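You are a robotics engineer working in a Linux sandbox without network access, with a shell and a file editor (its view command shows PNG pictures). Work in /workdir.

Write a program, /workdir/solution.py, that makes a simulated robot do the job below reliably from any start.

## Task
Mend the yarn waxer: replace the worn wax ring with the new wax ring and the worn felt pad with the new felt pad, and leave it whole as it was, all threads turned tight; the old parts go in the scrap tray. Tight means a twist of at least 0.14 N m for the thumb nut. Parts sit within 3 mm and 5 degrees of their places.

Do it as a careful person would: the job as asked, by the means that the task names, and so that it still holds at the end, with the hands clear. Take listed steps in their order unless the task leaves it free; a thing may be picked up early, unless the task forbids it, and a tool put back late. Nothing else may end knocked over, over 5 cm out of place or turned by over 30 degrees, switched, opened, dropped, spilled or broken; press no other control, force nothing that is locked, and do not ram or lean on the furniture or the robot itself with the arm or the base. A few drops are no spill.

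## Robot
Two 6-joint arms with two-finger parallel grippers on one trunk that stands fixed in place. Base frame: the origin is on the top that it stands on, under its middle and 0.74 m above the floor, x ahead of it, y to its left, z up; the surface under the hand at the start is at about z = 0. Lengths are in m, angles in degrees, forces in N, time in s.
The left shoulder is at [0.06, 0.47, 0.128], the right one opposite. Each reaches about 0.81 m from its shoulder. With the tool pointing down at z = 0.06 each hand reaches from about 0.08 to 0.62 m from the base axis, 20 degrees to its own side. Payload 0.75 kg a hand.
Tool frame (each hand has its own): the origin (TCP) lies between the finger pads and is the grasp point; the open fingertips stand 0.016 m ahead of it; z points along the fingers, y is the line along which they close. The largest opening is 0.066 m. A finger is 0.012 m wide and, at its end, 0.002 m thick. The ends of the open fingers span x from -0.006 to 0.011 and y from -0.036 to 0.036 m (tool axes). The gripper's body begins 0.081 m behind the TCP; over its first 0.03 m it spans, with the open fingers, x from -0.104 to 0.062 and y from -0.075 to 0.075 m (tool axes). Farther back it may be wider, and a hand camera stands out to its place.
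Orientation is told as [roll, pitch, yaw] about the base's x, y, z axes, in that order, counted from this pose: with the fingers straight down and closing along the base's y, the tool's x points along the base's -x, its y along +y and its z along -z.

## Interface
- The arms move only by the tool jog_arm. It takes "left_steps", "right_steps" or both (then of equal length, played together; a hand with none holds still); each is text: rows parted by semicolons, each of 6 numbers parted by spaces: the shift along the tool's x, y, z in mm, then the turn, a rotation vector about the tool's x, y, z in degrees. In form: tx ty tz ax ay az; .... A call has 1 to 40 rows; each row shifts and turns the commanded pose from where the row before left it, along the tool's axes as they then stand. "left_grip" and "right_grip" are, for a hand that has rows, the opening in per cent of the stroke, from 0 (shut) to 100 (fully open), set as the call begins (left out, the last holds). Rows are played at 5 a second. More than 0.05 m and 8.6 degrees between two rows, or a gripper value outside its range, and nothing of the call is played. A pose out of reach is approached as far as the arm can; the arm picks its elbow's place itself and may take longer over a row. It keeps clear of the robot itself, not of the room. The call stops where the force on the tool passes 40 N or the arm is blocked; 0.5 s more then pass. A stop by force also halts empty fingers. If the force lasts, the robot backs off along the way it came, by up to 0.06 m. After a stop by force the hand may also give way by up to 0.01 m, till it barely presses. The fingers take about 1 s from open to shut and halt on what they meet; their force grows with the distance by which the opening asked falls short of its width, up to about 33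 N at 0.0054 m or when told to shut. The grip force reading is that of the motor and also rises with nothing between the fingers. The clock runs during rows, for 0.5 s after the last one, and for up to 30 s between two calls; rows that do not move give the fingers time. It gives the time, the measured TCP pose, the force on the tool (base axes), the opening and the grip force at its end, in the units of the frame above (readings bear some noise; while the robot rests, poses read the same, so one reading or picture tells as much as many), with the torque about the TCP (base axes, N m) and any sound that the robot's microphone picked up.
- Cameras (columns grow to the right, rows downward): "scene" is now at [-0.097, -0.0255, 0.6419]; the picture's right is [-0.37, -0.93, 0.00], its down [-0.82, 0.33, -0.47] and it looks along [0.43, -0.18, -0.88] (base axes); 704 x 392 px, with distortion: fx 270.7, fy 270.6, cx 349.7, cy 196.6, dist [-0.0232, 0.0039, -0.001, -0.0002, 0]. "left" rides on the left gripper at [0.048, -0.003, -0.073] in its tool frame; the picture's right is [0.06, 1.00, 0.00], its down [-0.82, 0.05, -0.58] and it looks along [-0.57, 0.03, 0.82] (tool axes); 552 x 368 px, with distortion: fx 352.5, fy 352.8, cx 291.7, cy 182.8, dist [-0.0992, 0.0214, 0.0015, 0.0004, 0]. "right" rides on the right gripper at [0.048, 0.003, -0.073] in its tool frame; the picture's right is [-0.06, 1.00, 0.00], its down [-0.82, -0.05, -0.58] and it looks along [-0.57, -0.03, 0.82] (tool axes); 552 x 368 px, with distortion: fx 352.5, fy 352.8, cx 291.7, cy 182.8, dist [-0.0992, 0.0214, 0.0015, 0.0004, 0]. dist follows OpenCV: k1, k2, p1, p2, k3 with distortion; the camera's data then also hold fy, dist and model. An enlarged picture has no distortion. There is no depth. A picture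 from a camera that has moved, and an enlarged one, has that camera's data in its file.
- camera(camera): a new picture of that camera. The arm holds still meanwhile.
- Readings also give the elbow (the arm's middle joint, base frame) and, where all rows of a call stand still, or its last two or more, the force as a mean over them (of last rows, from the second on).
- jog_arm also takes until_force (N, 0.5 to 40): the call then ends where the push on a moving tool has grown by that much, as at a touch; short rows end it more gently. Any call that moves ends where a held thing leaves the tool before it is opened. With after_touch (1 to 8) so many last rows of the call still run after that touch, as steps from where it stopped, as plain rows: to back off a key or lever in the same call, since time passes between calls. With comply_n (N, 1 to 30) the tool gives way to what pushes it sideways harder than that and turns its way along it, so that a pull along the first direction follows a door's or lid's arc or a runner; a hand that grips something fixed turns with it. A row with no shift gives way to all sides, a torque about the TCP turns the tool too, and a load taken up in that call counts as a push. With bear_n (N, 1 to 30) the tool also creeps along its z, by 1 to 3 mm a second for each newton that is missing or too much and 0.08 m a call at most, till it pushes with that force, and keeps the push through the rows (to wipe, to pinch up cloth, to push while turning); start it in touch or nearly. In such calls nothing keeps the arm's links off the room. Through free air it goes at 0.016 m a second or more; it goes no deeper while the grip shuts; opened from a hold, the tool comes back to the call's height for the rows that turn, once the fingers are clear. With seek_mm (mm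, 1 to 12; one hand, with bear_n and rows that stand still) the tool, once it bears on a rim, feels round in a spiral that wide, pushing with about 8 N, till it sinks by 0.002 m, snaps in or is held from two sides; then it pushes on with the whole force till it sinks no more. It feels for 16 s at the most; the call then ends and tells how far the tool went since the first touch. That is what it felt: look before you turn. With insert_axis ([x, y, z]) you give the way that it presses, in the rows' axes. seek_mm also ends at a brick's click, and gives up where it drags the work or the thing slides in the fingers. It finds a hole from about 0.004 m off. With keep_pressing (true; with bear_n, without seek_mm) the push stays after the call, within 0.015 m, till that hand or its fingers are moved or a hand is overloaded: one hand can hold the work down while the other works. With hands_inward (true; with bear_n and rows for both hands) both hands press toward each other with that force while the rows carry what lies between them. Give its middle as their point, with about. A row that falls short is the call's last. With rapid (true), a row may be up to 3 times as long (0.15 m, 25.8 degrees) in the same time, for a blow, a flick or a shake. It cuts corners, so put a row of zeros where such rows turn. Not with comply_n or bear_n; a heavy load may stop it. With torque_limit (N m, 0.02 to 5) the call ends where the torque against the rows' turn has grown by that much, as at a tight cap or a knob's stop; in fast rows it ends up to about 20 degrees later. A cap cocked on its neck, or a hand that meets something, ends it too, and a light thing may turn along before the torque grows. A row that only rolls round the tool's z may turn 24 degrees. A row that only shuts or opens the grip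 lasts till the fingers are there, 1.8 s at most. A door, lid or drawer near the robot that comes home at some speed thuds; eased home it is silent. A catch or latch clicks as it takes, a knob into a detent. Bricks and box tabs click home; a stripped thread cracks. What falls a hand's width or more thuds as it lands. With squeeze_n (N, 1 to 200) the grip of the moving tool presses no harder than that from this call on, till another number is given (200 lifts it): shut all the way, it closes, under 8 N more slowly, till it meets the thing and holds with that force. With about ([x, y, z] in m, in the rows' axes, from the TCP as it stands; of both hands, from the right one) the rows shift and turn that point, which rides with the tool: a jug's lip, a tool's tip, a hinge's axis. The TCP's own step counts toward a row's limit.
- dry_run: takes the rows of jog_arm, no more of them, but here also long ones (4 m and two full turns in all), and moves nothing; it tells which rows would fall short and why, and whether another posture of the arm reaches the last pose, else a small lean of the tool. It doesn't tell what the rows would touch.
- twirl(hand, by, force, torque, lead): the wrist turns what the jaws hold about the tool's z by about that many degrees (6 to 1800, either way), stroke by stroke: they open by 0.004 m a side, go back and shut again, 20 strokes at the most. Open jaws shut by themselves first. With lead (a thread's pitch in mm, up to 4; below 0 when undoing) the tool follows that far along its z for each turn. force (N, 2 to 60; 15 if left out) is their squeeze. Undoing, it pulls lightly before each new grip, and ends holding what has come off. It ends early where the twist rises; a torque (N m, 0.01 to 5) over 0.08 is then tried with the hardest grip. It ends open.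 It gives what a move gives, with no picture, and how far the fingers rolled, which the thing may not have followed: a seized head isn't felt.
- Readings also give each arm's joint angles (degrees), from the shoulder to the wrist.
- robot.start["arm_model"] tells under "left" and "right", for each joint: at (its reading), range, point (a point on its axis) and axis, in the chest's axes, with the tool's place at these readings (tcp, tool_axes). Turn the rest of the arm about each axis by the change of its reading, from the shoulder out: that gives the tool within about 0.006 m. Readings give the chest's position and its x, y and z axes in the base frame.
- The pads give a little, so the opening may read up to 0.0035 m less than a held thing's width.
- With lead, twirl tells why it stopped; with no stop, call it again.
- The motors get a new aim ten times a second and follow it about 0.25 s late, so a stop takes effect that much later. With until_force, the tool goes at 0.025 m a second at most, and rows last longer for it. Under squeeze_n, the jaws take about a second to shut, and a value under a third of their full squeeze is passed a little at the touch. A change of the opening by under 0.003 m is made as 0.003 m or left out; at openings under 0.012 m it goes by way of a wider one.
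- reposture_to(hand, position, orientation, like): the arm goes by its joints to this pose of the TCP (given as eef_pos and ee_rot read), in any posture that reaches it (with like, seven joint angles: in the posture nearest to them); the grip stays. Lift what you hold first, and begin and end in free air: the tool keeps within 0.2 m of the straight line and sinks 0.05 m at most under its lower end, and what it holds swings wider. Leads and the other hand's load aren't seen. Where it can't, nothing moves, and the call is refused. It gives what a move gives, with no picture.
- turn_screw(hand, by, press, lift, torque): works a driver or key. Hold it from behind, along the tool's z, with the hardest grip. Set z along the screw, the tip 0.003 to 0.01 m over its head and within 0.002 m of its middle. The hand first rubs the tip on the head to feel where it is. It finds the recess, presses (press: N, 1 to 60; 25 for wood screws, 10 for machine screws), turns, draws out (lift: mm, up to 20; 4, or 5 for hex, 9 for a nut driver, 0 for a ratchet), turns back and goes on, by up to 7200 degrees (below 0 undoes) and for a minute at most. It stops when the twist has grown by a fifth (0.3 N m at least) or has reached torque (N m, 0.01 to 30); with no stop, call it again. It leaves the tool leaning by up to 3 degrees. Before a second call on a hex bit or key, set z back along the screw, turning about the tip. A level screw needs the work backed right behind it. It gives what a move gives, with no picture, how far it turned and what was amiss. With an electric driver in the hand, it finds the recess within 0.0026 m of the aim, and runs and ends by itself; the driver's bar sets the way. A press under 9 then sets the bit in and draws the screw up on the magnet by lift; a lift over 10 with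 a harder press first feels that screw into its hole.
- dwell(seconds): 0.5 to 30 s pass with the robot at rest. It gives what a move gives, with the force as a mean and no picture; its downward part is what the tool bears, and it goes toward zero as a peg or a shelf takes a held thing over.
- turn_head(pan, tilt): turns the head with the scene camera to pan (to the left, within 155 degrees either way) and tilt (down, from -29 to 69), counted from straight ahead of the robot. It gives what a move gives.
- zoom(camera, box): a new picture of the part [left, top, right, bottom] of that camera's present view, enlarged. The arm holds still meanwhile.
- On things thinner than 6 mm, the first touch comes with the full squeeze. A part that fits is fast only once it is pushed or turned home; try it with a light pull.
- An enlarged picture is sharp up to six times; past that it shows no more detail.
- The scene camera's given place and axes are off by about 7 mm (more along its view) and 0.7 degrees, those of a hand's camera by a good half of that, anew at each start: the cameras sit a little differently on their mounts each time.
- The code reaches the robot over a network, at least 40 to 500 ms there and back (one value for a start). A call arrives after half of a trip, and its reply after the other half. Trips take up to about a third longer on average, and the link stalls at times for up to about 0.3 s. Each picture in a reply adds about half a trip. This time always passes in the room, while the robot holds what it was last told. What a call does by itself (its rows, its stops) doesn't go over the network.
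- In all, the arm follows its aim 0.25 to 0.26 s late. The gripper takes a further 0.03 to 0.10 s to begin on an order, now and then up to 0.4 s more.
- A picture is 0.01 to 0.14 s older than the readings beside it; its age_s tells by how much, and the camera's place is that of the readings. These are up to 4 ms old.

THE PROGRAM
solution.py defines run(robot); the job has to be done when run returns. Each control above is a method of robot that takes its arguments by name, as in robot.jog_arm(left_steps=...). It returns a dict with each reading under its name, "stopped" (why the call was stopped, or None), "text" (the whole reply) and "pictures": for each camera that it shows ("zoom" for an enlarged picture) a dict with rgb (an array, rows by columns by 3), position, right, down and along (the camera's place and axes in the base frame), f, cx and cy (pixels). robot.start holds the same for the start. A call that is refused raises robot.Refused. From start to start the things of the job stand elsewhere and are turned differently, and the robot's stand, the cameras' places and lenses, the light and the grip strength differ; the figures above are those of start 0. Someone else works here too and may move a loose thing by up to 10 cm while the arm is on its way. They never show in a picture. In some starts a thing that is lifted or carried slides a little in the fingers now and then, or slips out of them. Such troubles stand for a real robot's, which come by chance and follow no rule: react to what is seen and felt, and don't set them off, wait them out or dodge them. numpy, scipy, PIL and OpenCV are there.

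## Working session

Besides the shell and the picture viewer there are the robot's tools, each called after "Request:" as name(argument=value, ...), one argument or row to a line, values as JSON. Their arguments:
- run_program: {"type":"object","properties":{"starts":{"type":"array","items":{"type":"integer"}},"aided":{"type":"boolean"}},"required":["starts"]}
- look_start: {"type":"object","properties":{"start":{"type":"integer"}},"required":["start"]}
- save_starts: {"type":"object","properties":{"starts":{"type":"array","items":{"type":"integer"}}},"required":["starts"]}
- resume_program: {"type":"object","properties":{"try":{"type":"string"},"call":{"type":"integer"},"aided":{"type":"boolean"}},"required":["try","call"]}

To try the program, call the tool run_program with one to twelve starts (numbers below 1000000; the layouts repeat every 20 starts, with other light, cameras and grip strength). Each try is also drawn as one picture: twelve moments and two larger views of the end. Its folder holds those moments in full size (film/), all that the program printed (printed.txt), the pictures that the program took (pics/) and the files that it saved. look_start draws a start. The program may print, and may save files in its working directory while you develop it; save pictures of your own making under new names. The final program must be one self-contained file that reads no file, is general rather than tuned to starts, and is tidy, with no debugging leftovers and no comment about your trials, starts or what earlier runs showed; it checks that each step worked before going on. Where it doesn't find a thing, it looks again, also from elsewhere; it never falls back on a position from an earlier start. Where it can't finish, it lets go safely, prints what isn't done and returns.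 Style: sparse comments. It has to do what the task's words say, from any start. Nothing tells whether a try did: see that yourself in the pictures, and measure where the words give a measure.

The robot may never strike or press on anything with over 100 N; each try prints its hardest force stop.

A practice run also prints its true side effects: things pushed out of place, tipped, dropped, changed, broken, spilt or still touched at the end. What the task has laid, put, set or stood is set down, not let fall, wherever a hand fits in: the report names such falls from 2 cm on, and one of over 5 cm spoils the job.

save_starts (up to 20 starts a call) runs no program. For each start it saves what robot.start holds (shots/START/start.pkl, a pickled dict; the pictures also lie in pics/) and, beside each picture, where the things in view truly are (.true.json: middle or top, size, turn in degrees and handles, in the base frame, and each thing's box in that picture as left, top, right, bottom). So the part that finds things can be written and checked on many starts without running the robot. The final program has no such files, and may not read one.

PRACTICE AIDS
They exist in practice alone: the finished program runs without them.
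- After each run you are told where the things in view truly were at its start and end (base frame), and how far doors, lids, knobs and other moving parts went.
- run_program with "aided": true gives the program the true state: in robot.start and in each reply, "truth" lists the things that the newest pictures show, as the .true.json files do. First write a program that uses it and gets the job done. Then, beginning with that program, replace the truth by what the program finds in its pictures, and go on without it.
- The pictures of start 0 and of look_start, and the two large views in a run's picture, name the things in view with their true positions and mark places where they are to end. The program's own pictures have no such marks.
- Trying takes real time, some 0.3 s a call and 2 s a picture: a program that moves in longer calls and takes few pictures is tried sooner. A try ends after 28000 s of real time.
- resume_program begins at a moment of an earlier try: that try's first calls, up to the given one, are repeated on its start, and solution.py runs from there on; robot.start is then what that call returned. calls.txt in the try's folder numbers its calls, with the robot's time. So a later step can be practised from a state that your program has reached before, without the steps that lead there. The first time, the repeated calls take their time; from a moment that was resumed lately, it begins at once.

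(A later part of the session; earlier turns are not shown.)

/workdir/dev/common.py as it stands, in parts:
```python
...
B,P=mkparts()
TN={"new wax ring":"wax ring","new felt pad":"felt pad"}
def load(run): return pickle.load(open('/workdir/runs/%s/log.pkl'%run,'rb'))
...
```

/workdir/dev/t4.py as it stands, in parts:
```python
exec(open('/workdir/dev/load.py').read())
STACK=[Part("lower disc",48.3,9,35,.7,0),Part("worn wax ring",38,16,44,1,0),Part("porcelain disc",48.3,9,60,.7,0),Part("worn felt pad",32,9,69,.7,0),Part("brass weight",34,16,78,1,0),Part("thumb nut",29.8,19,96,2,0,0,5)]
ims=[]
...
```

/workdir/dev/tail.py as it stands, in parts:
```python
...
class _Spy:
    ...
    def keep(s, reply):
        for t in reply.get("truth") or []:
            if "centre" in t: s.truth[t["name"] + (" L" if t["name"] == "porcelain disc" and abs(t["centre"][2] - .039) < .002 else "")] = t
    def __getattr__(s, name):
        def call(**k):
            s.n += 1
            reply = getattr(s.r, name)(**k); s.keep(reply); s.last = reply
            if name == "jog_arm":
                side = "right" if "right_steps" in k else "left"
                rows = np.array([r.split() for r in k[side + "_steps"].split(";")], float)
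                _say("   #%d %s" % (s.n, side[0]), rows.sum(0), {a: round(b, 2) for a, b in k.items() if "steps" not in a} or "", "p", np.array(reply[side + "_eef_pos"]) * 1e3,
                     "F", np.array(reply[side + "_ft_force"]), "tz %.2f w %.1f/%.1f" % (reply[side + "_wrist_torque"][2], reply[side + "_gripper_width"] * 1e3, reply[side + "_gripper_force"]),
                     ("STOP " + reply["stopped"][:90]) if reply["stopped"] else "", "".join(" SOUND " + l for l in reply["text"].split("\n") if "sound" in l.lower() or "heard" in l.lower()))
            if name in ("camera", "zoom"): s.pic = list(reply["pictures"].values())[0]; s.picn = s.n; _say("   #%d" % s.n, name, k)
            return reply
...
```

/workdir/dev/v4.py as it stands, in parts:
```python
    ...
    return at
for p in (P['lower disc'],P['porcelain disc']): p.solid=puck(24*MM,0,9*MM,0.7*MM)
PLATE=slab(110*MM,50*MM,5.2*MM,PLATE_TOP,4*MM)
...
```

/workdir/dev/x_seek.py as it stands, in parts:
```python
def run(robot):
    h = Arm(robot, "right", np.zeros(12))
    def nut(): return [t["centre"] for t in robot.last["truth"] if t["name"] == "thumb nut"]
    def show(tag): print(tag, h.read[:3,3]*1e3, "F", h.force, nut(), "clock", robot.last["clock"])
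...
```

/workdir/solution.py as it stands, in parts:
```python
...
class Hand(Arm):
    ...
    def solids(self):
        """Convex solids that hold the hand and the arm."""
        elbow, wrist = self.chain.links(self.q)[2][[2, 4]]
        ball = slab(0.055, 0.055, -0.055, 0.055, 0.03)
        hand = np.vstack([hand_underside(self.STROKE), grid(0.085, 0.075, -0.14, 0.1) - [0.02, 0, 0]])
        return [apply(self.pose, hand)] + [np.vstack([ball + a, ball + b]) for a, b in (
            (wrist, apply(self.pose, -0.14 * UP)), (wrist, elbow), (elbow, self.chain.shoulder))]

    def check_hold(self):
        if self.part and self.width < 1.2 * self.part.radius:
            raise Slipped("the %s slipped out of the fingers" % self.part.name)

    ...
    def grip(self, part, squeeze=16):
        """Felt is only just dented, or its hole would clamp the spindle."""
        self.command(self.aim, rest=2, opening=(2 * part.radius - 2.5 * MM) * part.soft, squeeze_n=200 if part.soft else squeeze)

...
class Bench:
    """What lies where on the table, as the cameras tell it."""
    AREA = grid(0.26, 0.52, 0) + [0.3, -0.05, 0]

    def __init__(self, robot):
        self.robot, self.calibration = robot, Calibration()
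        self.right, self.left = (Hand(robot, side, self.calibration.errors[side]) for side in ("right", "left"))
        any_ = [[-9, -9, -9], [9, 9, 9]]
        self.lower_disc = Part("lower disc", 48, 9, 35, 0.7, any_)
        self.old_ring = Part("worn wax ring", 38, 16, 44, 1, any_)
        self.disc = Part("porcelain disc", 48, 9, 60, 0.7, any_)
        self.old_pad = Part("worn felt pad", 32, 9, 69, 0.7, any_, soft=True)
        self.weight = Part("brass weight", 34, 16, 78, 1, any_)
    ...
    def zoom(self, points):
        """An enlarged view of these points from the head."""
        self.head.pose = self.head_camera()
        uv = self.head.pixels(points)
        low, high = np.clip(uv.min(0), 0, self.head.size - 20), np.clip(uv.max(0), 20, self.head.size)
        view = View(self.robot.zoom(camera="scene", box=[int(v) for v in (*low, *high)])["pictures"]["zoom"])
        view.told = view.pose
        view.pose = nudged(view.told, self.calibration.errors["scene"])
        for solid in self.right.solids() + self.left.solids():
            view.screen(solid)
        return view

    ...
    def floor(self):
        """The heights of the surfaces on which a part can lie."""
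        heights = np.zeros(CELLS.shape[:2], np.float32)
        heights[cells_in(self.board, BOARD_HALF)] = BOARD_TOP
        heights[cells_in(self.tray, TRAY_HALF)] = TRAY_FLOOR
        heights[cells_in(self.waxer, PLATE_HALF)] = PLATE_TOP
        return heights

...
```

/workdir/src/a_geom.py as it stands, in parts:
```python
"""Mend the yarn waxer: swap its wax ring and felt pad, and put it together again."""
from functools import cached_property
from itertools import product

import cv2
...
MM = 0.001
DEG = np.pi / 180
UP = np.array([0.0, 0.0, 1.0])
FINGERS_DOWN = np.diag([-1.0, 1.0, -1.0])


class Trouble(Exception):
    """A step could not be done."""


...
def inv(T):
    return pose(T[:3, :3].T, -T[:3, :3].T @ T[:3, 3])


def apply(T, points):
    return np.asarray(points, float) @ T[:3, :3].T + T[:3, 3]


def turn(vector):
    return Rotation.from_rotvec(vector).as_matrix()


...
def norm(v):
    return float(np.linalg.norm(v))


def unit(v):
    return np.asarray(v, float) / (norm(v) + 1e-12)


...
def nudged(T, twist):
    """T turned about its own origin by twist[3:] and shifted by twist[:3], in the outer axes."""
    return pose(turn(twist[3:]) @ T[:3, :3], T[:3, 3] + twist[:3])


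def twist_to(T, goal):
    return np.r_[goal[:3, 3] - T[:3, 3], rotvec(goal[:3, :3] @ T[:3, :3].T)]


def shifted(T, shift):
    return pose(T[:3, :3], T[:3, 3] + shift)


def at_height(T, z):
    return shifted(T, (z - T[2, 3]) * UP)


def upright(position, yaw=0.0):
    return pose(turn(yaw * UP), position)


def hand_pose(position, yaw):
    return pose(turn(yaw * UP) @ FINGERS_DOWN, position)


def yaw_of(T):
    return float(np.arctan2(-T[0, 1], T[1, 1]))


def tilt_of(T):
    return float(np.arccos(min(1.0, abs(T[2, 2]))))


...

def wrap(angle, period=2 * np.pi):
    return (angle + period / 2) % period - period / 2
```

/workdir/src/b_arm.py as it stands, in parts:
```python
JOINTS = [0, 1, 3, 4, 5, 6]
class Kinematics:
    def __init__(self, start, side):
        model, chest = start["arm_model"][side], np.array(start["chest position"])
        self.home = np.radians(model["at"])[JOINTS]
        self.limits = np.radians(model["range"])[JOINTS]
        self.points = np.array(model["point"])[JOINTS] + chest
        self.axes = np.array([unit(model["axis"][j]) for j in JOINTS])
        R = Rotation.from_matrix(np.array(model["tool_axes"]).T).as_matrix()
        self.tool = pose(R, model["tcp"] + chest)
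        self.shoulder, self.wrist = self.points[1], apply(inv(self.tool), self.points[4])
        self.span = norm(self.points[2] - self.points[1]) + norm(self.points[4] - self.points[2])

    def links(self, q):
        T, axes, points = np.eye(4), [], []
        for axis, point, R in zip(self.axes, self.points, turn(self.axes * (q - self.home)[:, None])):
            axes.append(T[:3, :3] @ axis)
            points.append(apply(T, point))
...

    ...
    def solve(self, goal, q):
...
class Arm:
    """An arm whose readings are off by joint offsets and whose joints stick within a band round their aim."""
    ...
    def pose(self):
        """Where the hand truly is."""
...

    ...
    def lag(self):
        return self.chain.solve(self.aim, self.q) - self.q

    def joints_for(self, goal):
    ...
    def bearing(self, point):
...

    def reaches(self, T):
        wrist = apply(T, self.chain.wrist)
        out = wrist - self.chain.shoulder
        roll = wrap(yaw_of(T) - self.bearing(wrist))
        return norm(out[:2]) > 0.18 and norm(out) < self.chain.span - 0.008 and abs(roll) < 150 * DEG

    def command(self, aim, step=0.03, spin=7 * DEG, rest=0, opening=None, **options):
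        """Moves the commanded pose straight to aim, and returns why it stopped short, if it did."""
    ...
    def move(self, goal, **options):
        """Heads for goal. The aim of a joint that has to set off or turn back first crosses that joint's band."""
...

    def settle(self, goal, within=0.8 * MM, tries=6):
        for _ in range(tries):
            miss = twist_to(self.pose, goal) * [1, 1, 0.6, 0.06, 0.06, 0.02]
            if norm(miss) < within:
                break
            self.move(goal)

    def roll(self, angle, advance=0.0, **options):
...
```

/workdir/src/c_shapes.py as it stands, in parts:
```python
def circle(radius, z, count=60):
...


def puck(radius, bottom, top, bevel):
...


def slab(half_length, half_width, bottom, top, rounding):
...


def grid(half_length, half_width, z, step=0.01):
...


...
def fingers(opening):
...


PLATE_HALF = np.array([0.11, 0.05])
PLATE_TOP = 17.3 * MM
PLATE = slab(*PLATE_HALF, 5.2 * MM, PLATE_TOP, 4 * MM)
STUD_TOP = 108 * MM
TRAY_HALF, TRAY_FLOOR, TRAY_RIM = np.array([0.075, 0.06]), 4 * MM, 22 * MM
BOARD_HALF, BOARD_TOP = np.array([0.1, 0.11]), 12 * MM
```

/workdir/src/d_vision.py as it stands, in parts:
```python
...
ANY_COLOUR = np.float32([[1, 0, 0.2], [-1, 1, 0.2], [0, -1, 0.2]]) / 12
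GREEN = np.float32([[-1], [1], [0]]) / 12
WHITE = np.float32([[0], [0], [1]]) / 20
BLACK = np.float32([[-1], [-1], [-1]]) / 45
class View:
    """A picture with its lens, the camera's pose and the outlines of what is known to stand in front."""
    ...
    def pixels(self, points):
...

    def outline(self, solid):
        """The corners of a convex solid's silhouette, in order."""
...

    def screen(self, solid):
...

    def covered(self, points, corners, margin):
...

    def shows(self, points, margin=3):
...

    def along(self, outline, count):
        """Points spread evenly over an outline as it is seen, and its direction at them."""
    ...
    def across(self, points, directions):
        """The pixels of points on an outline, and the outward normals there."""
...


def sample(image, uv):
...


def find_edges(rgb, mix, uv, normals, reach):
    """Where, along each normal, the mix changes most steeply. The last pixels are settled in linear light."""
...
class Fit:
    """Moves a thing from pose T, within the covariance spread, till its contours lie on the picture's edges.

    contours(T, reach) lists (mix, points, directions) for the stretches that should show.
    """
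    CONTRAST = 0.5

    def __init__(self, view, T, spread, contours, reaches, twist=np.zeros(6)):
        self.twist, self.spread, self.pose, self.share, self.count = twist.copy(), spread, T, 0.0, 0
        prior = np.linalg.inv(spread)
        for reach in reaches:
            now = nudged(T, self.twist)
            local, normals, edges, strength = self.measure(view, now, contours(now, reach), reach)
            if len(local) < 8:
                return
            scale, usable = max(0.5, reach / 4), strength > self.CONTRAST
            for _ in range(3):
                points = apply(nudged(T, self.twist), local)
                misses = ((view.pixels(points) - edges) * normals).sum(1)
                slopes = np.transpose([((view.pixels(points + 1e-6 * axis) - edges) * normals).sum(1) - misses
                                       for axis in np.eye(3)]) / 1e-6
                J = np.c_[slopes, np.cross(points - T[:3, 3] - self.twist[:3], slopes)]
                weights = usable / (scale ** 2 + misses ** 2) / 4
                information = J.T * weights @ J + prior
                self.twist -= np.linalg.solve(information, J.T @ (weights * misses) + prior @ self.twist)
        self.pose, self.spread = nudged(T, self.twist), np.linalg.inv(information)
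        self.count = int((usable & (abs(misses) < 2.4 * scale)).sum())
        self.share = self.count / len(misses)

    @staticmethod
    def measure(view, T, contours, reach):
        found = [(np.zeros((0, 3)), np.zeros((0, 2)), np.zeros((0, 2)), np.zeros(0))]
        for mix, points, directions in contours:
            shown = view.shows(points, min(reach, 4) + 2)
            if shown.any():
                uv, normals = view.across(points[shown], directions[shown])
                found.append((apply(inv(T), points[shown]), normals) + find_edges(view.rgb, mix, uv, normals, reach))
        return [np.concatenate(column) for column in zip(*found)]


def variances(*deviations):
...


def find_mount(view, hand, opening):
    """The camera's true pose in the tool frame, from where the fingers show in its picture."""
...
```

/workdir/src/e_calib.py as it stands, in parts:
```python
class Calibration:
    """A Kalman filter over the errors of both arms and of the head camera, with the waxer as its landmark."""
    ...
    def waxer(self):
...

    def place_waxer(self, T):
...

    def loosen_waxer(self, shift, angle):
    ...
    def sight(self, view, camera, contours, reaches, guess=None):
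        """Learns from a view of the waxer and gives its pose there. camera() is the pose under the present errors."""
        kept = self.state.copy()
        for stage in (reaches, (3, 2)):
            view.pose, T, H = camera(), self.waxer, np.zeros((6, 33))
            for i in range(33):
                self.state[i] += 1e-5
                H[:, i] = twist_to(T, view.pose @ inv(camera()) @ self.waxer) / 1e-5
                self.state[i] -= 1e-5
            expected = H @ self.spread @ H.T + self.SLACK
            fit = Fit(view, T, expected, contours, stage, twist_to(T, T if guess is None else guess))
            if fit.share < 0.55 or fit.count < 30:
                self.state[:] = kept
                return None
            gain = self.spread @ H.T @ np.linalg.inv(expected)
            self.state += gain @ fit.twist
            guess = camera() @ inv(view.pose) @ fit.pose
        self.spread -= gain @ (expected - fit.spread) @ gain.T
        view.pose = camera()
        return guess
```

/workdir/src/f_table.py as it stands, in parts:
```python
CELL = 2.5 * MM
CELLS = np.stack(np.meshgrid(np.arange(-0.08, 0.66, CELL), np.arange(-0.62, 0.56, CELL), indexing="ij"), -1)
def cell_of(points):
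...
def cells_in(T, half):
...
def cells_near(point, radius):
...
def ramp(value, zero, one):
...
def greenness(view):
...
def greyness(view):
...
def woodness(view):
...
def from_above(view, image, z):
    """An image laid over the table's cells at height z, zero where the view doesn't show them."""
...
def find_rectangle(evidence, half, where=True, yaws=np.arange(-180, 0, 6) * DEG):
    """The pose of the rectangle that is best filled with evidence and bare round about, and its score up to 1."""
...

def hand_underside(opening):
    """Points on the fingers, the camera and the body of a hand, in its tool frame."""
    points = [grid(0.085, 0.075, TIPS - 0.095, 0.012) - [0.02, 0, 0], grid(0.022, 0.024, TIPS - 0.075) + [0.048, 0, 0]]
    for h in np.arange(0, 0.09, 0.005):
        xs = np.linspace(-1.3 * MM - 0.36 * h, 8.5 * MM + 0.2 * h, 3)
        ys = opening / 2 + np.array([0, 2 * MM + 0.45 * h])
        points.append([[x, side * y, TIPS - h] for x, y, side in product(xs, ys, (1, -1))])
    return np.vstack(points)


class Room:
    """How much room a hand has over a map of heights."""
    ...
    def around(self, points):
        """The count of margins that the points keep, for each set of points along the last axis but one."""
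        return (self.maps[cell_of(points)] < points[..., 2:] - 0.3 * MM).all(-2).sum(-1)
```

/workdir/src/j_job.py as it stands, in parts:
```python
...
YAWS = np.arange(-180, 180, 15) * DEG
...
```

```bash
cd /workdir && mkdir -p old && cp -r src old/src1 && python3 - <<'E'
def sub(path, a, b):
    s=open(path).read(); assert a in s, (path, a); open(path,'w').write(s.replace(a,b))
sub('src/a_geom.py','''class Trouble(Exception):
    """A step could not be done."""
''','''class Trouble(Exception):
    """A step did not work."""
''')
sub('src/a_geom.py','''def at_height(T, z):''','''def turned(T, point, vector):
    """T turned about a point."""
    return pose(turn(vector), point) @ shifted(T, -point)


def at_height(T, z):''')
sub('src/a_geom.py','''def wrap(''','''def heading(yaw):
    return np.array([np.cos(yaw), np.sin(yaw), 0.0])


def wrap(''')
sub('src/b_arm.py','''        return self.chain.solve(self.aim, self.q) - self.q
''','''        return np.clip(self.chain.solve(self.aim, self.q) - self.q, -3 * DEG, 3 * DEG)
''')
sub('src/b_arm.py','''    def reaches(self, T):
        wrist = apply(T, self.chain.wrist)
        out = wrist - self.chain.shoulder
        roll = wrap(yaw_of(T) - self.bearing(wrist))
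        return norm(out[:2]) > 0.18 and norm(out) < self.chain.span - 0.008 and abs(roll) < 150 * DEG
''','''    def roll_at(self, T):
        return wrap(yaw_of(T) - self.bearing(apply(T, self.chain.wrist)))

    def reaches(self, T):
        tip, wrist = apply(T, [np.zeros(3), self.chain.wrist]) - self.chain.shoulder
        roll, out = abs(self.roll_at(T)), norm(wrist[:2])
        nearest = 0.155 if roll < 30 * DEG or T[2, 3] > 0.14 else 0.19
        if min(norm(tip[:2]), out) < nearest or norm(wrist) > self.chain.span - 0.014 or roll > 150 * DEG:
            return False
        slope = np.arctan2(wrist[2], out) - np.arccos(norm(wrist) / self.chain.span)
        forearm = np.cos(slope) * unit(wrist * [1, 1, 0]) + np.sin(slope) * UP
        return forearm @ T[:3, 2] > np.cos(100 * DEG)
''')
sub('src/b_arm.py','''    def settle(self, goal, within=0.8 * MM, tries=6):
        for _ in range(tries):
            miss = twist_to(self.pose, goal) * [1, 1, 0.6, 0.06, 0.06, 0.02]
            if norm(miss) < within:
                break
            self.move(goal)
''','''    def settle(self, goal, within):
        for _ in range(3):
            if norm(twist_to(self.pose, goal) * [1, 1, 1, 0.06, 0.06, 0.02]) > within:
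                self.move(goal)
''')
sub('src/b_arm.py','''        self.limits = np.radians(model["range"])[JOINTS]
''','')
sub('src/d_vision.py','''        self.twist, self.spread, self.pose, self.share, self.count = twist.copy(), spread, T, 0.0, 0
''','''        self.twist, self.spread, self.pose = twist.copy(), spread, T
        self.share, self.matches = 0.0, np.zeros(1)
''')
sub('src/d_vision.py','''            local, normals, edges, strength = self.measure''','''            stretch, local, normals, edges, strength = self.measure''')
sub('src/d_vision.py','''        self.count = int((usable & (abs(misses) < 2.4 * scale)).sum())
        self.share = self.count / len(misses)
''','''        self.matches = np.bincount(stretch, usable & (abs(misses) < 2.4 * scale))
        self.share = self.matches.sum() / len(misses)
''')
sub('src/d_vision.py','''        found = [(np.zeros((0, 3)), np.zeros((0, 2)), np.zeros((0, 2)), np.zeros(0))]
        for mix, points, directions in contours:
            shown = view.shows(points, min(reach, 4) + 2)
            if shown.any():
                uv, normals = view.across(points[shown], directions[shown])
                found.append((apply(inv(T), points[shown]), normals) + find_edges(view.rgb, mix, uv, normals, reach))
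''','''        found = [(np.zeros(0, int), np.zeros((0, 3)), np.zeros((0, 2)), np.zeros((0, 2)), np.zeros(0))]
        for i, (mix, points, directions) in enumerate(contours):
            shown = view.shows(points, min(reach, 4) + 2)
            if shown.any():
                uv, normals = view.across(points[shown], directions[shown])
                edges, strength = find_edges(view.rgb, mix, uv, normals, reach)
                found.append((np.full(len(uv), i), apply(inv(T), points[shown]), normals, edges, strength))
''')
sub('src/d_vision.py','''    contours(T, reach) lists (mix, points, directions) for the stretches that should show.
''','''    contours(T, reach) lists (mix, points, directions) for the stretches that should show; matches counts,
    for each of them, the points that lie on an edge.
''')
sub('src/e_calib.py','''            if fit.share < 0.55 or fit.count < 30:''','''            if fit.share < 0.55 or fit.matches.sum() < 30 or fit.matches[1:].sum() < 10:''')
E
cat > src/g_parts.py <<'E'
class Part:
    """A round part of the waxer. Its pose is that of the middle of its underside; sizes are given in mm."""

    def __init__(self, name, diameter, height, seat, tint, bevel=0.7, hole=9.4, neck=0, soft=False):
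        self.name, self.tint, self.soft = name, np.float32(tint), soft
        self.radius, self.height, self.seat, self.hole = np.array([diameter / 2, height, seat, hole / 2]) * MM
        self.solid = puck(self.radius, neck * MM, self.height, bevel * MM)
        self.gap = min(4 * MM, 0.28 * self.height) if hole else 2 * MM

    def middle(self, T):
        return apply(T, self.height / 2 * UP)

    def resting(self, spot, lean=np.zeros(3)):
        """The pose in which the part, leaning so, has its middle over spot and its lowest point at spot's height."""
        T = pose(turn(lean), np.zeros(3))
        lowest = min(0.0, apply(T, self.solid)[:, 2].min())
        return shifted(T, spot - self.middle(T) * [1, 1, 0] - lowest * UP)

    def ring_on_face(self, view, T, radius):
        upper = apply(inv(T), view.pose[:3, 3])[2] > self.height / 2
        return view.outline(apply(T, circle(radius, upper * self.height)))

    def contours(self, view):
        def at(T, reach):
            found = [(ANY_COLOUR, *view.along(view.outline(apply(T, self.solid)), 72))]
            if self.hole and reach < 9:
                found.append((ANY_COLOUR, *view.along(self.ring_on_face(view, T, self.hole), 20)))
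            return found
        return at

    @lru_cache(maxsize=4)
    def likeness(self, view):
        """How well each pixel has the part's colour, from -1 to 1."""
        low, high = self.tint
        beyond = np.max(np.maximum(low - view.tint, view.tint - high) * [1, 1, 0.4], axis=2)
        return np.float32(ramp(beyond, 0.03, -0.03)) * view.clear

    def scores(self, view, T, shifts):
        """How well edges and colour agree with the part at T, for each of these shifts in the picture."""
        stretches = [view.along(view.outline(apply(T, self.solid)), 48)]
        if self.hole:
            stretches += [view.along(self.ring_on_face(view, T, radius), 16) for radius in (self.radius, self.hole)]
        uv, normals = view.across(*map(np.vstack, zip(*stretches)))
        xx, xy, yy = np.moveaxis(sample(view.edges, uv + shifts), -1, 0)
        edges = xx * normals[:, 0] ** 2 + 2 * xy * normals.prod(1) + yy * normals[:, 1] ** 2
        inner = 0.75 * uv[:48:2] + 0.25 * uv[:48].mean(0)
        return edges.mean(1) + 0.3 * sample(self.likeness(view), inner + shifts).mean(1)

    def search(self, view, T, radius):
        """Slides the part over the picture by up to radius. Gives the best score and the pose that has it."""
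        depth = max(0.03, apply(inv(view.pose), self.middle(T))[2])
        reach = radius / depth * view.focal[0]
        step = np.linspace(-reach, reach, 2 * int(np.clip(reach / 1.5, 1, 22)) + 1)
        shifts = np.stack(np.meshgrid(step, step), -1).reshape(-1, 1, 2)
        scores = self.scores(view, T, shifts)
        return scores.max(), shifted(T, view.pose[:3, :2] @ (shifts[scores.argmax(), 0] / view.focal) * depth)

    def fit(self, view, T, guess, shift, height, lean):
        """Fits the part, which is expected at T within these deviations along its own axes. Gives score and pose."""
        axes = np.kron(np.eye(2), T[:3, :3])
        spread = axes @ variances(shift, shift, height, lean, lean, 1e-3) @ axes.T
        fit = Fit(view, T, spread, self.contours(view), (6, 4, 3, 2, 2), twist_to(T, guess))
        return fit.share * self.scores(view, fit.pose, np.zeros((1, 1, 2)))[0], fit.pose

    def find(self, view, poses, radius, *deviations):
        """The score and pose of the best fit within radius of any of these poses."""
        found = sorted((self.search(view, T, radius) + (T,) for T in poses), key=first, reverse=True)
        return max((self.fit(view, T, guess, *deviations) for _, guess, T in found[:3]), key=first)


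def waxer_contours(view, stack):
    """The plate's outline, and those of the porcelain discs and the nut where they stand out from what is behind."""
    mixes = {"plate": GREEN, "disc": WHITE, "nut": BLACK}
    alike = {"disc": ("disc",), "nut": ("weight", "pad", "ring")}
    bodies = [("plate", PLATE)] + [(part.name.split()[-1], part.solid + height * UP) for part, height in stack.items()]
    posts = [puck(0.012, PLATE_TOP, 0.065, 0) + [side * 0.085, 0, 0] for side in (1, -1)]
    posts.append(puck(0.005, PLATE_TOP, STUD_TOP, 0))

    def at(T, reach):
        outlines = [view.outline(apply(T, solid)) for _, solid in bodies]
        corners = [view.flat(outline) for outline in outlines]
        found, margin = [], min(reach, 8) + 2
        for i, (kind, _) in enumerate(bodies):
            if kind != "plate" and (kind not in mixes or reach > 6):
                continue
            points, directions = view.along(outlines[i], 200 if kind == "plate" else 60)
            hiding = corners[i + 1:] + [corners[k] for k in range(i) if bodies[k][0] in alike[kind]]
            if kind == "plate":
                hiding += [view.flat(view.outline(apply(T, post))) for post in posts]
            shown = ~np.any([view.covered(points, c, margin) for c in hiding] + [np.zeros(len(points))], 0)
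            found.append((mixes[kind], points[shown], directions[shown]))
        return found
    return at
E
python3 - <<'E'
def sub(path, a, b):
    s=open(path).read(); assert a in s, (path, a); open(path,'w').write(s.replace(a,b))
sub('/workdir/src/a_geom.py','''from functools import cached_property
from itertools import product
''','''from functools import cached_property, lru_cache
from itertools import product
from operator import itemgetter
''')
sub('/workdir/src/a_geom.py','''FINGERS_DOWN = np.diag([-1.0, 1.0, -1.0])
''','''FINGERS_DOWN = np.diag([-1.0, 1.0, -1.0])
first = itemgetter(0)
''')
E
cat > src/h_hand.py <<'E'
SAFE_HEIGHT = 0.155
SEEN = 0.4


def backed(T, up, back=0.0):
    return T @ upright([back, 0, -up])


class Hand(Arm):
    """An arm with its camera and the part that it holds. hold is that part's pose in the tool frame."""
    BODY = hand_underside(Arm.STROKE)

    def __init__(self, robot, side, error):
        super().__init__(robot, side, error)
        self.told_mount = self.mount = inv(self.read) @ View(robot.start["pictures"][side]).pose
        self.part, self.hold = None, None
        self.room = Room(np.zeros(CELLS.shape[:2]))

    def camera(self):
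        return self.pose @ self.mount

    def picture(self):
        view = View(self.robot.camera(camera=self.side)["pictures"][self.side])
        self.read = view.pose @ inv(self.told_mount)
        self.q = self.chain.solve(self.read, self.q)
        view.pose = self.camera()
        return view

    def calibrate(self):
        mount, share = find_mount(self.picture(), self.pose, self.width)
        if share > 0.6:
            self.mount = mount
        return share > 0.85

    def look(self):
        """A view with the fingers and the held part screened off, from which that part's hold is measured anew."""
        view = self.picture()
        for finger in fingers(self.width + (2 * MM if self.part else 0)):
            view.screen(apply(self.pose, finger))
        if self.part:
            self.measure_hold(view)
            view.screen(apply(self.pose @ self.hold, self.part.solid))
        return view

    def measure_hold(self, view):
        part, T = self.part, self.pose @ self.hold
        poses = [turned(shifted(T, sunk * self.pose[:3, 2]), part.middle(T), pitch * self.pose[:3, 1])
                 for sunk, pitch in product([0, -5 * MM, 5 * MM], np.radians([0, -15, 15, -30, 30]))]
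        slid = part.find(view, poses, 8 * MM, 5 * MM, 4 * MM, 8 * DEG)
        kept = part.find(view, [T], 2 * MM, 2 * MM, 1.5 * MM, 2 * DEG)
        score, T = slid if slid[0] > kept[0] + 0.12 else kept
        if score > SEEN:
            self.hold = inv(self.pose) @ T
        else:
            self.check_hold(doubt=True)

    def check_hold(self, doubt=False):
        """Felt is held too lightly for the opening to tell; in doubt, the fingers feel for it."""
        part = self.part
        if part and part.soft and doubt:
            self.command(self.aim, rest=6, opening=0, squeeze_n=6)
        if part and self.width < 1.2 * part.radius:
            self.part = None
            raise Trouble("the %s slipped out of the fingers" % part.name)
        if part and part.soft and doubt:
            self.grip(part)

    def solids(self):
        """Convex solids that hold the hand and the arm."""
        elbow, wrist = self.chain.links(self.q)[2][[2, 4]]
        ball = slab(0.055, 0.055, -0.055, 0.055, 0.03)
        hand = np.vstack([self.BODY, grid(0.085, 0.075, -0.14, 0.1) - [0.02, 0, 0]])
        return [apply(self.pose, hand)] + [np.vstack([ball + a, ball + b]) for a, b in (
            (wrist, apply(self.pose, -0.14 * UP)), (wrist, elbow), (elbow, self.chain.shoulder))]

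    def step(self, goal, **options):
        """Heads for goal, minding the held part. Tells whether the hand met something."""
        for _ in range(2):
            stopped = self.move(goal, **options)
            self.check_hold(doubt="left the tool" in (stopped or ""))
            if "left the tool" not in (stopped or ""):
                break
        return bool(stopped)

    def go(self, goal, **options):
        if goal[2, 3] < min(SAFE_HEIGHT, self.pose[2, 3]) - 5 * MM:
            options.update(until_force=20, step=0.01)
        for _ in range(2):
            if not self.step(goal, **options) or norm(twist_to(self.pose, goal)[:3]) < 4 * MM:
                return
            options = dict(until_force=15, step=0.01)
        raise Trouble("the %s hand met something on its way" % self.side)

    def glide(self, goal, up, heights, force=12):
        """Goes along up, each step making good the last one's miss, till it touches. Tells whether it did."""
        for height in heights:
            aim = shifted(goal, height * up)
            way = np.sign(twist_to(self.pose, aim)[:3] @ up) * up
            if self.step(aim, step=0.005, until_force=force) or self.force @ way < -force:
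                return True
        return False

    def rise(self):
        if self.pose[2, 3] < SAFE_HEIGHT - 8 * MM:
            self.go(at_height(self.pose, SAFE_HEIGHT), step=0.02)

    def clearance(self, *poses):
        """The room that the hand has on straight ways through these poses."""
        way = [nudged(a, share * twist_to(a, b)) for a, b in zip(poses, poses[1:]) for share in np.linspace(0, 1, 7)]
        return np.mean([min(4, self.room.around(apply(T, self.BODY))) for T in way or poses])

    def travel(self, goal, **options):
        """Goes up, across and round what stands tall, and down to goal."""
        self.rise()
        start, above = self.pose, at_height(goal, max(goal[2, 3], SAFE_HEIGHT))
        rolls = [self.roll_at(start), self.roll_at(above)]
        points = (start[:3, 3] + above[:3, 3]) / 2 - np.outer([0, 0.05, 0.1], [1, 0, 0])
        vias = [hand_pose(point, self.bearing(point) + np.mean(rolls)) for point in points]
        vias = vias[:1] + [T for T in vias[1:] if self.reaches(T)]
        choice = np.argmax([self.clearance(start, T, above) - 0.3 * i for i, T in enumerate(vias)])
        if choice or abs(rolls[1] - rolls[0]) > 90 * DEG:
            self.go(vias[choice])
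        self.go(above, **options)
        if above[2, 3] > goal[2, 3] + MM:
            self.go(goal)

    def withdraw(self):
        goal = hand_pose([0.3, self.chain.shoulder[1], 0.21], 0)
        if norm(twist_to(self.pose, goal)[:3]) > 0.02:
            self.travel(goal)

    def visit(self, target, back, side=0.0):
        """Looks at target from about that far short of it, and from that far round to the side."""
        def vantage(far, angle):
            yaw = self.bearing(target) + side + angle
            T = at_height(hand_pose(target - far * heading(yaw), yaw), SAFE_HEIGHT + 4 * MM)
            return (self.clearance(T) - 40 * (far - back) - abs(angle) if self.reaches(T) else -np.inf), T
        merit, T = max((vantage(*choice) for choice in product(back + np.arange(0, 0.25, 0.02), YAWS)), key=first)
        if merit == -np.inf:
            raise Trouble("the %s hand can't get near enough to look" % self.side)
        self.travel(T, opening=None if self.part else self.STROKE)
        return self.look()

    def grip(self, part, squeeze=16):
        """Felt is only just dented, or its hole would clamp the spindle."""
        opening, squeeze = (2 * part.radius - 2.5 * MM, 200) if part.soft else (0, squeeze)
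        if self.command(self.aim, rest=2, opening=opening, squeeze_n=squeeze):
            self.command(self.aim, rest=2, opening=opening)

    def open(self, opening):
        self.part = None
        self.command(self.aim, rest=1, opening=opening)

    def let_go(self):
        self.open(2 * self.part.radius + 0.012)
        self.go(backed(self.pose, 0.02), step=0.01)
        self.rise()
E
cat >> src/f_table.py <<'E'
E
python3 - <<'E'
def sub(path, a, b):
    s=open(path).read(); assert a in s, (path, a); open(path,'w').write(s.replace(a,b))
sub('/workdir/src/h_hand.py','SEEN = 0.4\n','SEEN = 0.4\nYAWS = np.arange(-180, 180, 15) * DEG\n')
sub('/workdir/src/f_table.py','points[..., 2:] - 0.3 * MM)','points[..., 2:] + 4 * MM)')
E
cat > src/i_bench.py <<'E'
LEANS = [lean * DEG * heading(way * DEG) for lean in (20, 40, 65, 90) for way in range(0, 360, 30)]


class Bench:
    """What lies where on the table, as the cameras tell it.

    stack holds the heights of the parts on the spindle, loose the poses of those that lie about.
    """
    AREA = grid(0.26, 0.52, 0) + [0.3, -0.05, 0]

    def __init__(self, robot):
        self.robot, self.calibration = robot, Calibration()
        self.right, self.left = self.hands = [Hand(robot, side, self.calibration.errors[side]) for side in ("right", "left")]
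        white = [[-0.32, -0.5, -0.45], [-0.08, -0.2, 1.2]]
        self.lower_disc = Part("lower disc", 48, 9, 35, white)
        self.old_ring = Part("worn wax ring", 38, 16, 44, [[-0.05, -0.05, -1.1], [0.16, 0.28, -0.2]], bevel=1)
        self.disc = Part("porcelain disc", 48, 9, 60, white)
        self.old_pad = Part("worn felt pad", 32, 9, 69, [[-0.3, -0.5, -1.7], [0, -0.15, -0.45]], soft=True)
        self.weight = Part("brass weight", 34, 16, 78, [[-0.05, 0.6, -2], [0.45, 2.2, 1]], bevel=1)
        self.nut = Part("thumb nut", 29.8, 19, 96, [[-0.35, -0.6, -3.5], [0.03, -0.12, -1]], bevel=2, hole=0, neck=5)
        self.ring = Part("new wax ring", 38, 16, 44, [[-0.35, 0.22, -0.7], [0.1, 1, 1.2]], bevel=1)
        self.pad = Part("new felt pad", 32, 9, 69, [[0.4, -0.7, -2.6], [1.8, -0.1, -0.2]], soft=True)
        built = (self.lower_disc, self.old_ring, self.disc, self.old_pad, self.weight, self.nut)
        self.stack, self.loose = {part: part.seat for part in built}, {}
        self.head = self.overview = self.close_up = None
        self.waxer = self.tray = self.board = self.wood = self.tall = None

    def aim_head(self, pan, tilt):
        self.robot.turn_head(pan=pan, tilt=tilt)
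        self.head = View(self.robot.camera(camera="scene")["pictures"]["scene"])
        self.head.told = self.head.pose

    def from_head(self, view):
        return nudged(view.told, self.calibration.errors["scene"])

    def zoom(self, points):
        """An enlarged view of these points from the head."""
        self.head.pose = self.from_head(self.head)
        uv = self.head.pixels(points)
        low = np.clip(uv.min(0), 0, self.head.size - 30)
        high = np.clip(uv.max(0), low + 30, self.head.size)
        view = View(self.robot.zoom(camera="scene", box=[int(v) for v in (*low, *high)])["pictures"]["zoom"])
        view.told = view.pose
        view.pose = self.from_head(view)
        for solid in self.right.solids() + self.left.solids():
            view.screen(solid)
        return view

    def sight(self, view, camera, guess=None):
        reaches = (8, 6, 4, 3, 2) if guess is None else (25, 15, 10, 6, 4, 3, 2)
        T = self.calibration.sight(view, camera, waxer_contours(view, self.stack), reaches, guess)
        if T is not None:
            self.waxer = T
        return T is not None

    def sight_waxer(self, hand, view):
        """Measures the waxer in a hand's view. Tells whether it is about where it was."""
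        self.calibration.loosen_waxer(0.7 * MM, 0.4 * DEG)
        if self.sight(view, hand.camera):
            return True
        yaws = self.calibration.state[32] + np.radians([-6, 0, 6])
        evidence = from_above(view, greenness(view), PLATE_TOP)
        guess, _ = find_rectangle(evidence, PLATE_HALF, cells_near(self.waxer[:3, 3], 0.05), yaws)
        return self.sight(view, hand.camera, guess)

    def survey(self):
        """Finds the waxer, the board, the tray, the bare wood and whatever stands tall. Tells whether it could."""
        view = self.overview = self.zoom(self.AREA)
        T, score = find_rectangle(from_above(view, greenness(view), PLATE_TOP), PLATE_HALF)
        if score < 0.45:
            return False
        self.calibration.place_waxer(T)
        self.close_up = self.zoom(apply(T, slab(0.13, 0.07, 0, 0.06, 0.01)))
        if not self.sight(self.close_up, lambda: self.from_head(self.close_up), T):
            return False
        view.pose = self.from_head(view)
        known = cells_in(self.waxer, PLATE_HALF + 5 * MM)
        self.board, _ = find_rectangle(np.where(known, -1, from_above(view, greyness(view), BOARD_TOP)), BOARD_HALF)
        known |= cells_in(self.board, BOARD_HALF + 5 * MM)
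        self.tray, score = find_rectangle(np.where(known, -1, from_above(view, greyness(view), TRAY_RIM)), TRAY_HALF)
        known |= cells_in(self.tray, TRAY_HALF + 15 * MM)
        wood = from_above(view, woodness(view), 0)
        self.wood = wood > 0
        self.tall = rising_outward((wood < 0) & ~known)
        self.right.room = self.left.room = self.room()
        return score > 0.35

    def sight_tray(self, view):
        evidence = from_above(view, greyness(view), TRAY_RIM) * ~cells_in(self.waxer, PLATE_HALF + 0.02)
        T, score = find_rectangle(evidence, TRAY_HALF, cells_near(self.tray[:3, 3], 0.03))
        if score > 0.35:
            self.tray = T
        return score > 0.35

    def on_spindle(self, height, yaw=0.0):
        return upright(apply(self.waxer, height * UP), yaw)

    def in_tray(self, part):
        if part not in self.loose:
            return False
        place = apply(inv(self.tray), part.middle(self.loose[part]))
        return (abs(place[:2]) < TRAY_HALF - 0.6 * part.radius).all() and tilt_of(self.loose[part]) < 12 * DEG

    def floor(self):
        """The heights of the surfaces on which a part can lie."""
        heights = np.zeros(CELLS.shape[:2], np.float32)
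        heights[cells_in(self.board, BOARD_HALF)] = BOARD_TOP
        heights[cells_in(self.tray, TRAY_HALF)] = TRAY_FLOOR
        heights[cells_in(self.waxer, PLATE_HALF)] = PLATE_TOP
        return heights

    def heights(self, but=None, spindle=True):
        heights = np.maximum(self.floor(), self.tall)
        rim = cells_in(self.tray, TRAY_HALF + 3 * MM) & ~cells_in(self.tray, TRAY_HALF - 8 * MM)
        things = [(rim, TRAY_RIM), (cells_near(np.zeros(2), 0.06), 0.06), (cells_near(np.zeros(2), 0.03), 1)]
        things += [(cells_near(hand.chain.shoulder, 0.085), 0.14) for hand in self.hands]
        things += [(cells_near(apply(self.waxer, [x, 0, 0]), 0.015), 0.072) for x in (-0.085, 0.085)]
        things += [(cells_near(self.waxer[:3, 3], 0.025), 0.122)] * spindle
        things += [(cells_near(part.middle(T), part.radius), apply(T, part.solid)[:, 2].max() + 3 * MM)
                   for part, T in self.loose.items() if part is not but]
        for cells, height in things:
            heights[cells] = np.maximum(heights[cells], height)
        return heights

    def room(self, but=None, spindle=True):
        return Room(self.heights(but, spindle))

    def forget(self, part):
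        self.stack.pop(part, None)
        self.loose.pop(part, None)

    def find_on_spindle(self, view, part):
        """Tells whether the part is on the spindle, and notes how high."""
        poses = [self.on_spindle(height) for height in np.arange(part.seat, STUD_TOP - 2 * MM, 3 * MM)]
        score, T = part.find(view, poses, 1 * MM, 0.6 * MM, 3 * MM, 1.5 * DEG)
        if score > SEEN:
            self.forget(part)
            self.stack[part] = apply(inv(self.waxer), T[:3, 3])[2]
        return score > SEEN

    def identify(self, view, part, point, radius):
        """The score and pose of the part, looked for within radius of point, lying flat or otherwise."""
        floor = self.floor()[cell_of(point)]
        spot = point * [1, 1, 0] + floor * UP
        flat = [part.resting(spot + rise * UP) for rise in np.array([0, -6, 6, -12, 12]) * MM]
        flat = part.find(view, flat, radius, radius, 4 * MM, 1 * DEG)
        leaning = part.find(view, [part.resting(spot - floor / 2 * UP, lean) for lean in LEANS], radius, radius, radius, 8 * DEG)
        return leaning if leaning[0] > flat[0] + 0.08 and tilt_of(leaning[1]) > 7 * DEG else flat

    def likely_places(self, view, part):
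        """Where, of all that the view shows of the table, things look most like the part."""
        floor, found, places = self.floor(), [], []
        for point in CELLS[48::24, ::24].reshape(-1, 2):
            T = upright([*point, floor[cell_of(point)]])
            if view.shows(T[:3, 3], -20) and self.tall[cell_of(point)] < 0.15:
                found.append(part.search(view, T, 0.035))
        taken = [other.middle(T) for other, T in self.loose.items() if other is not part]
        for _, T in sorted(found, key=first, reverse=True):
            sight = part.middle(T) - view.pose[:3, 3]
            point = part.middle(T) + sight * (floor[cell_of(T[:3, 3])] - T[2, 3]) / sight[2]
            if self.tall[cell_of(point)] < 0.06 and all(norm((point - p)[:2]) > 0.02 for p in taken + places):
                places.append(point)
        return places[:4]
E
cat >> src/f_table.py <<'E'
E
python3 - <<'E'
def sub(path, a, b):
    s=open(path).read(); assert a in s, (path, a); open(path,'w').write(s.replace(a,b))
sub('/workdir/src/f_table.py','''def hand_underside(''','''def rising_outward(strange):
    """Heights for large unknown things such as the leaflet, which are taken to rise steeply from their near foot."""
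    strange = np.uint8(strange & (CELLS[..., 0] > 0.2))
    strange = cv2.morphologyEx(strange, cv2.MORPH_CLOSE, np.ones((7, 7), np.uint8))
    strange = cv2.morphologyEx(strange, cv2.MORPH_OPEN, np.ones((23, 23), np.uint8))
    return np.float32(3 * CELL * np.cumsum(np.cumsum(strange, axis=0) > 0, axis=0))


def hand_underside(''')
E
```

```text
(no output)
```

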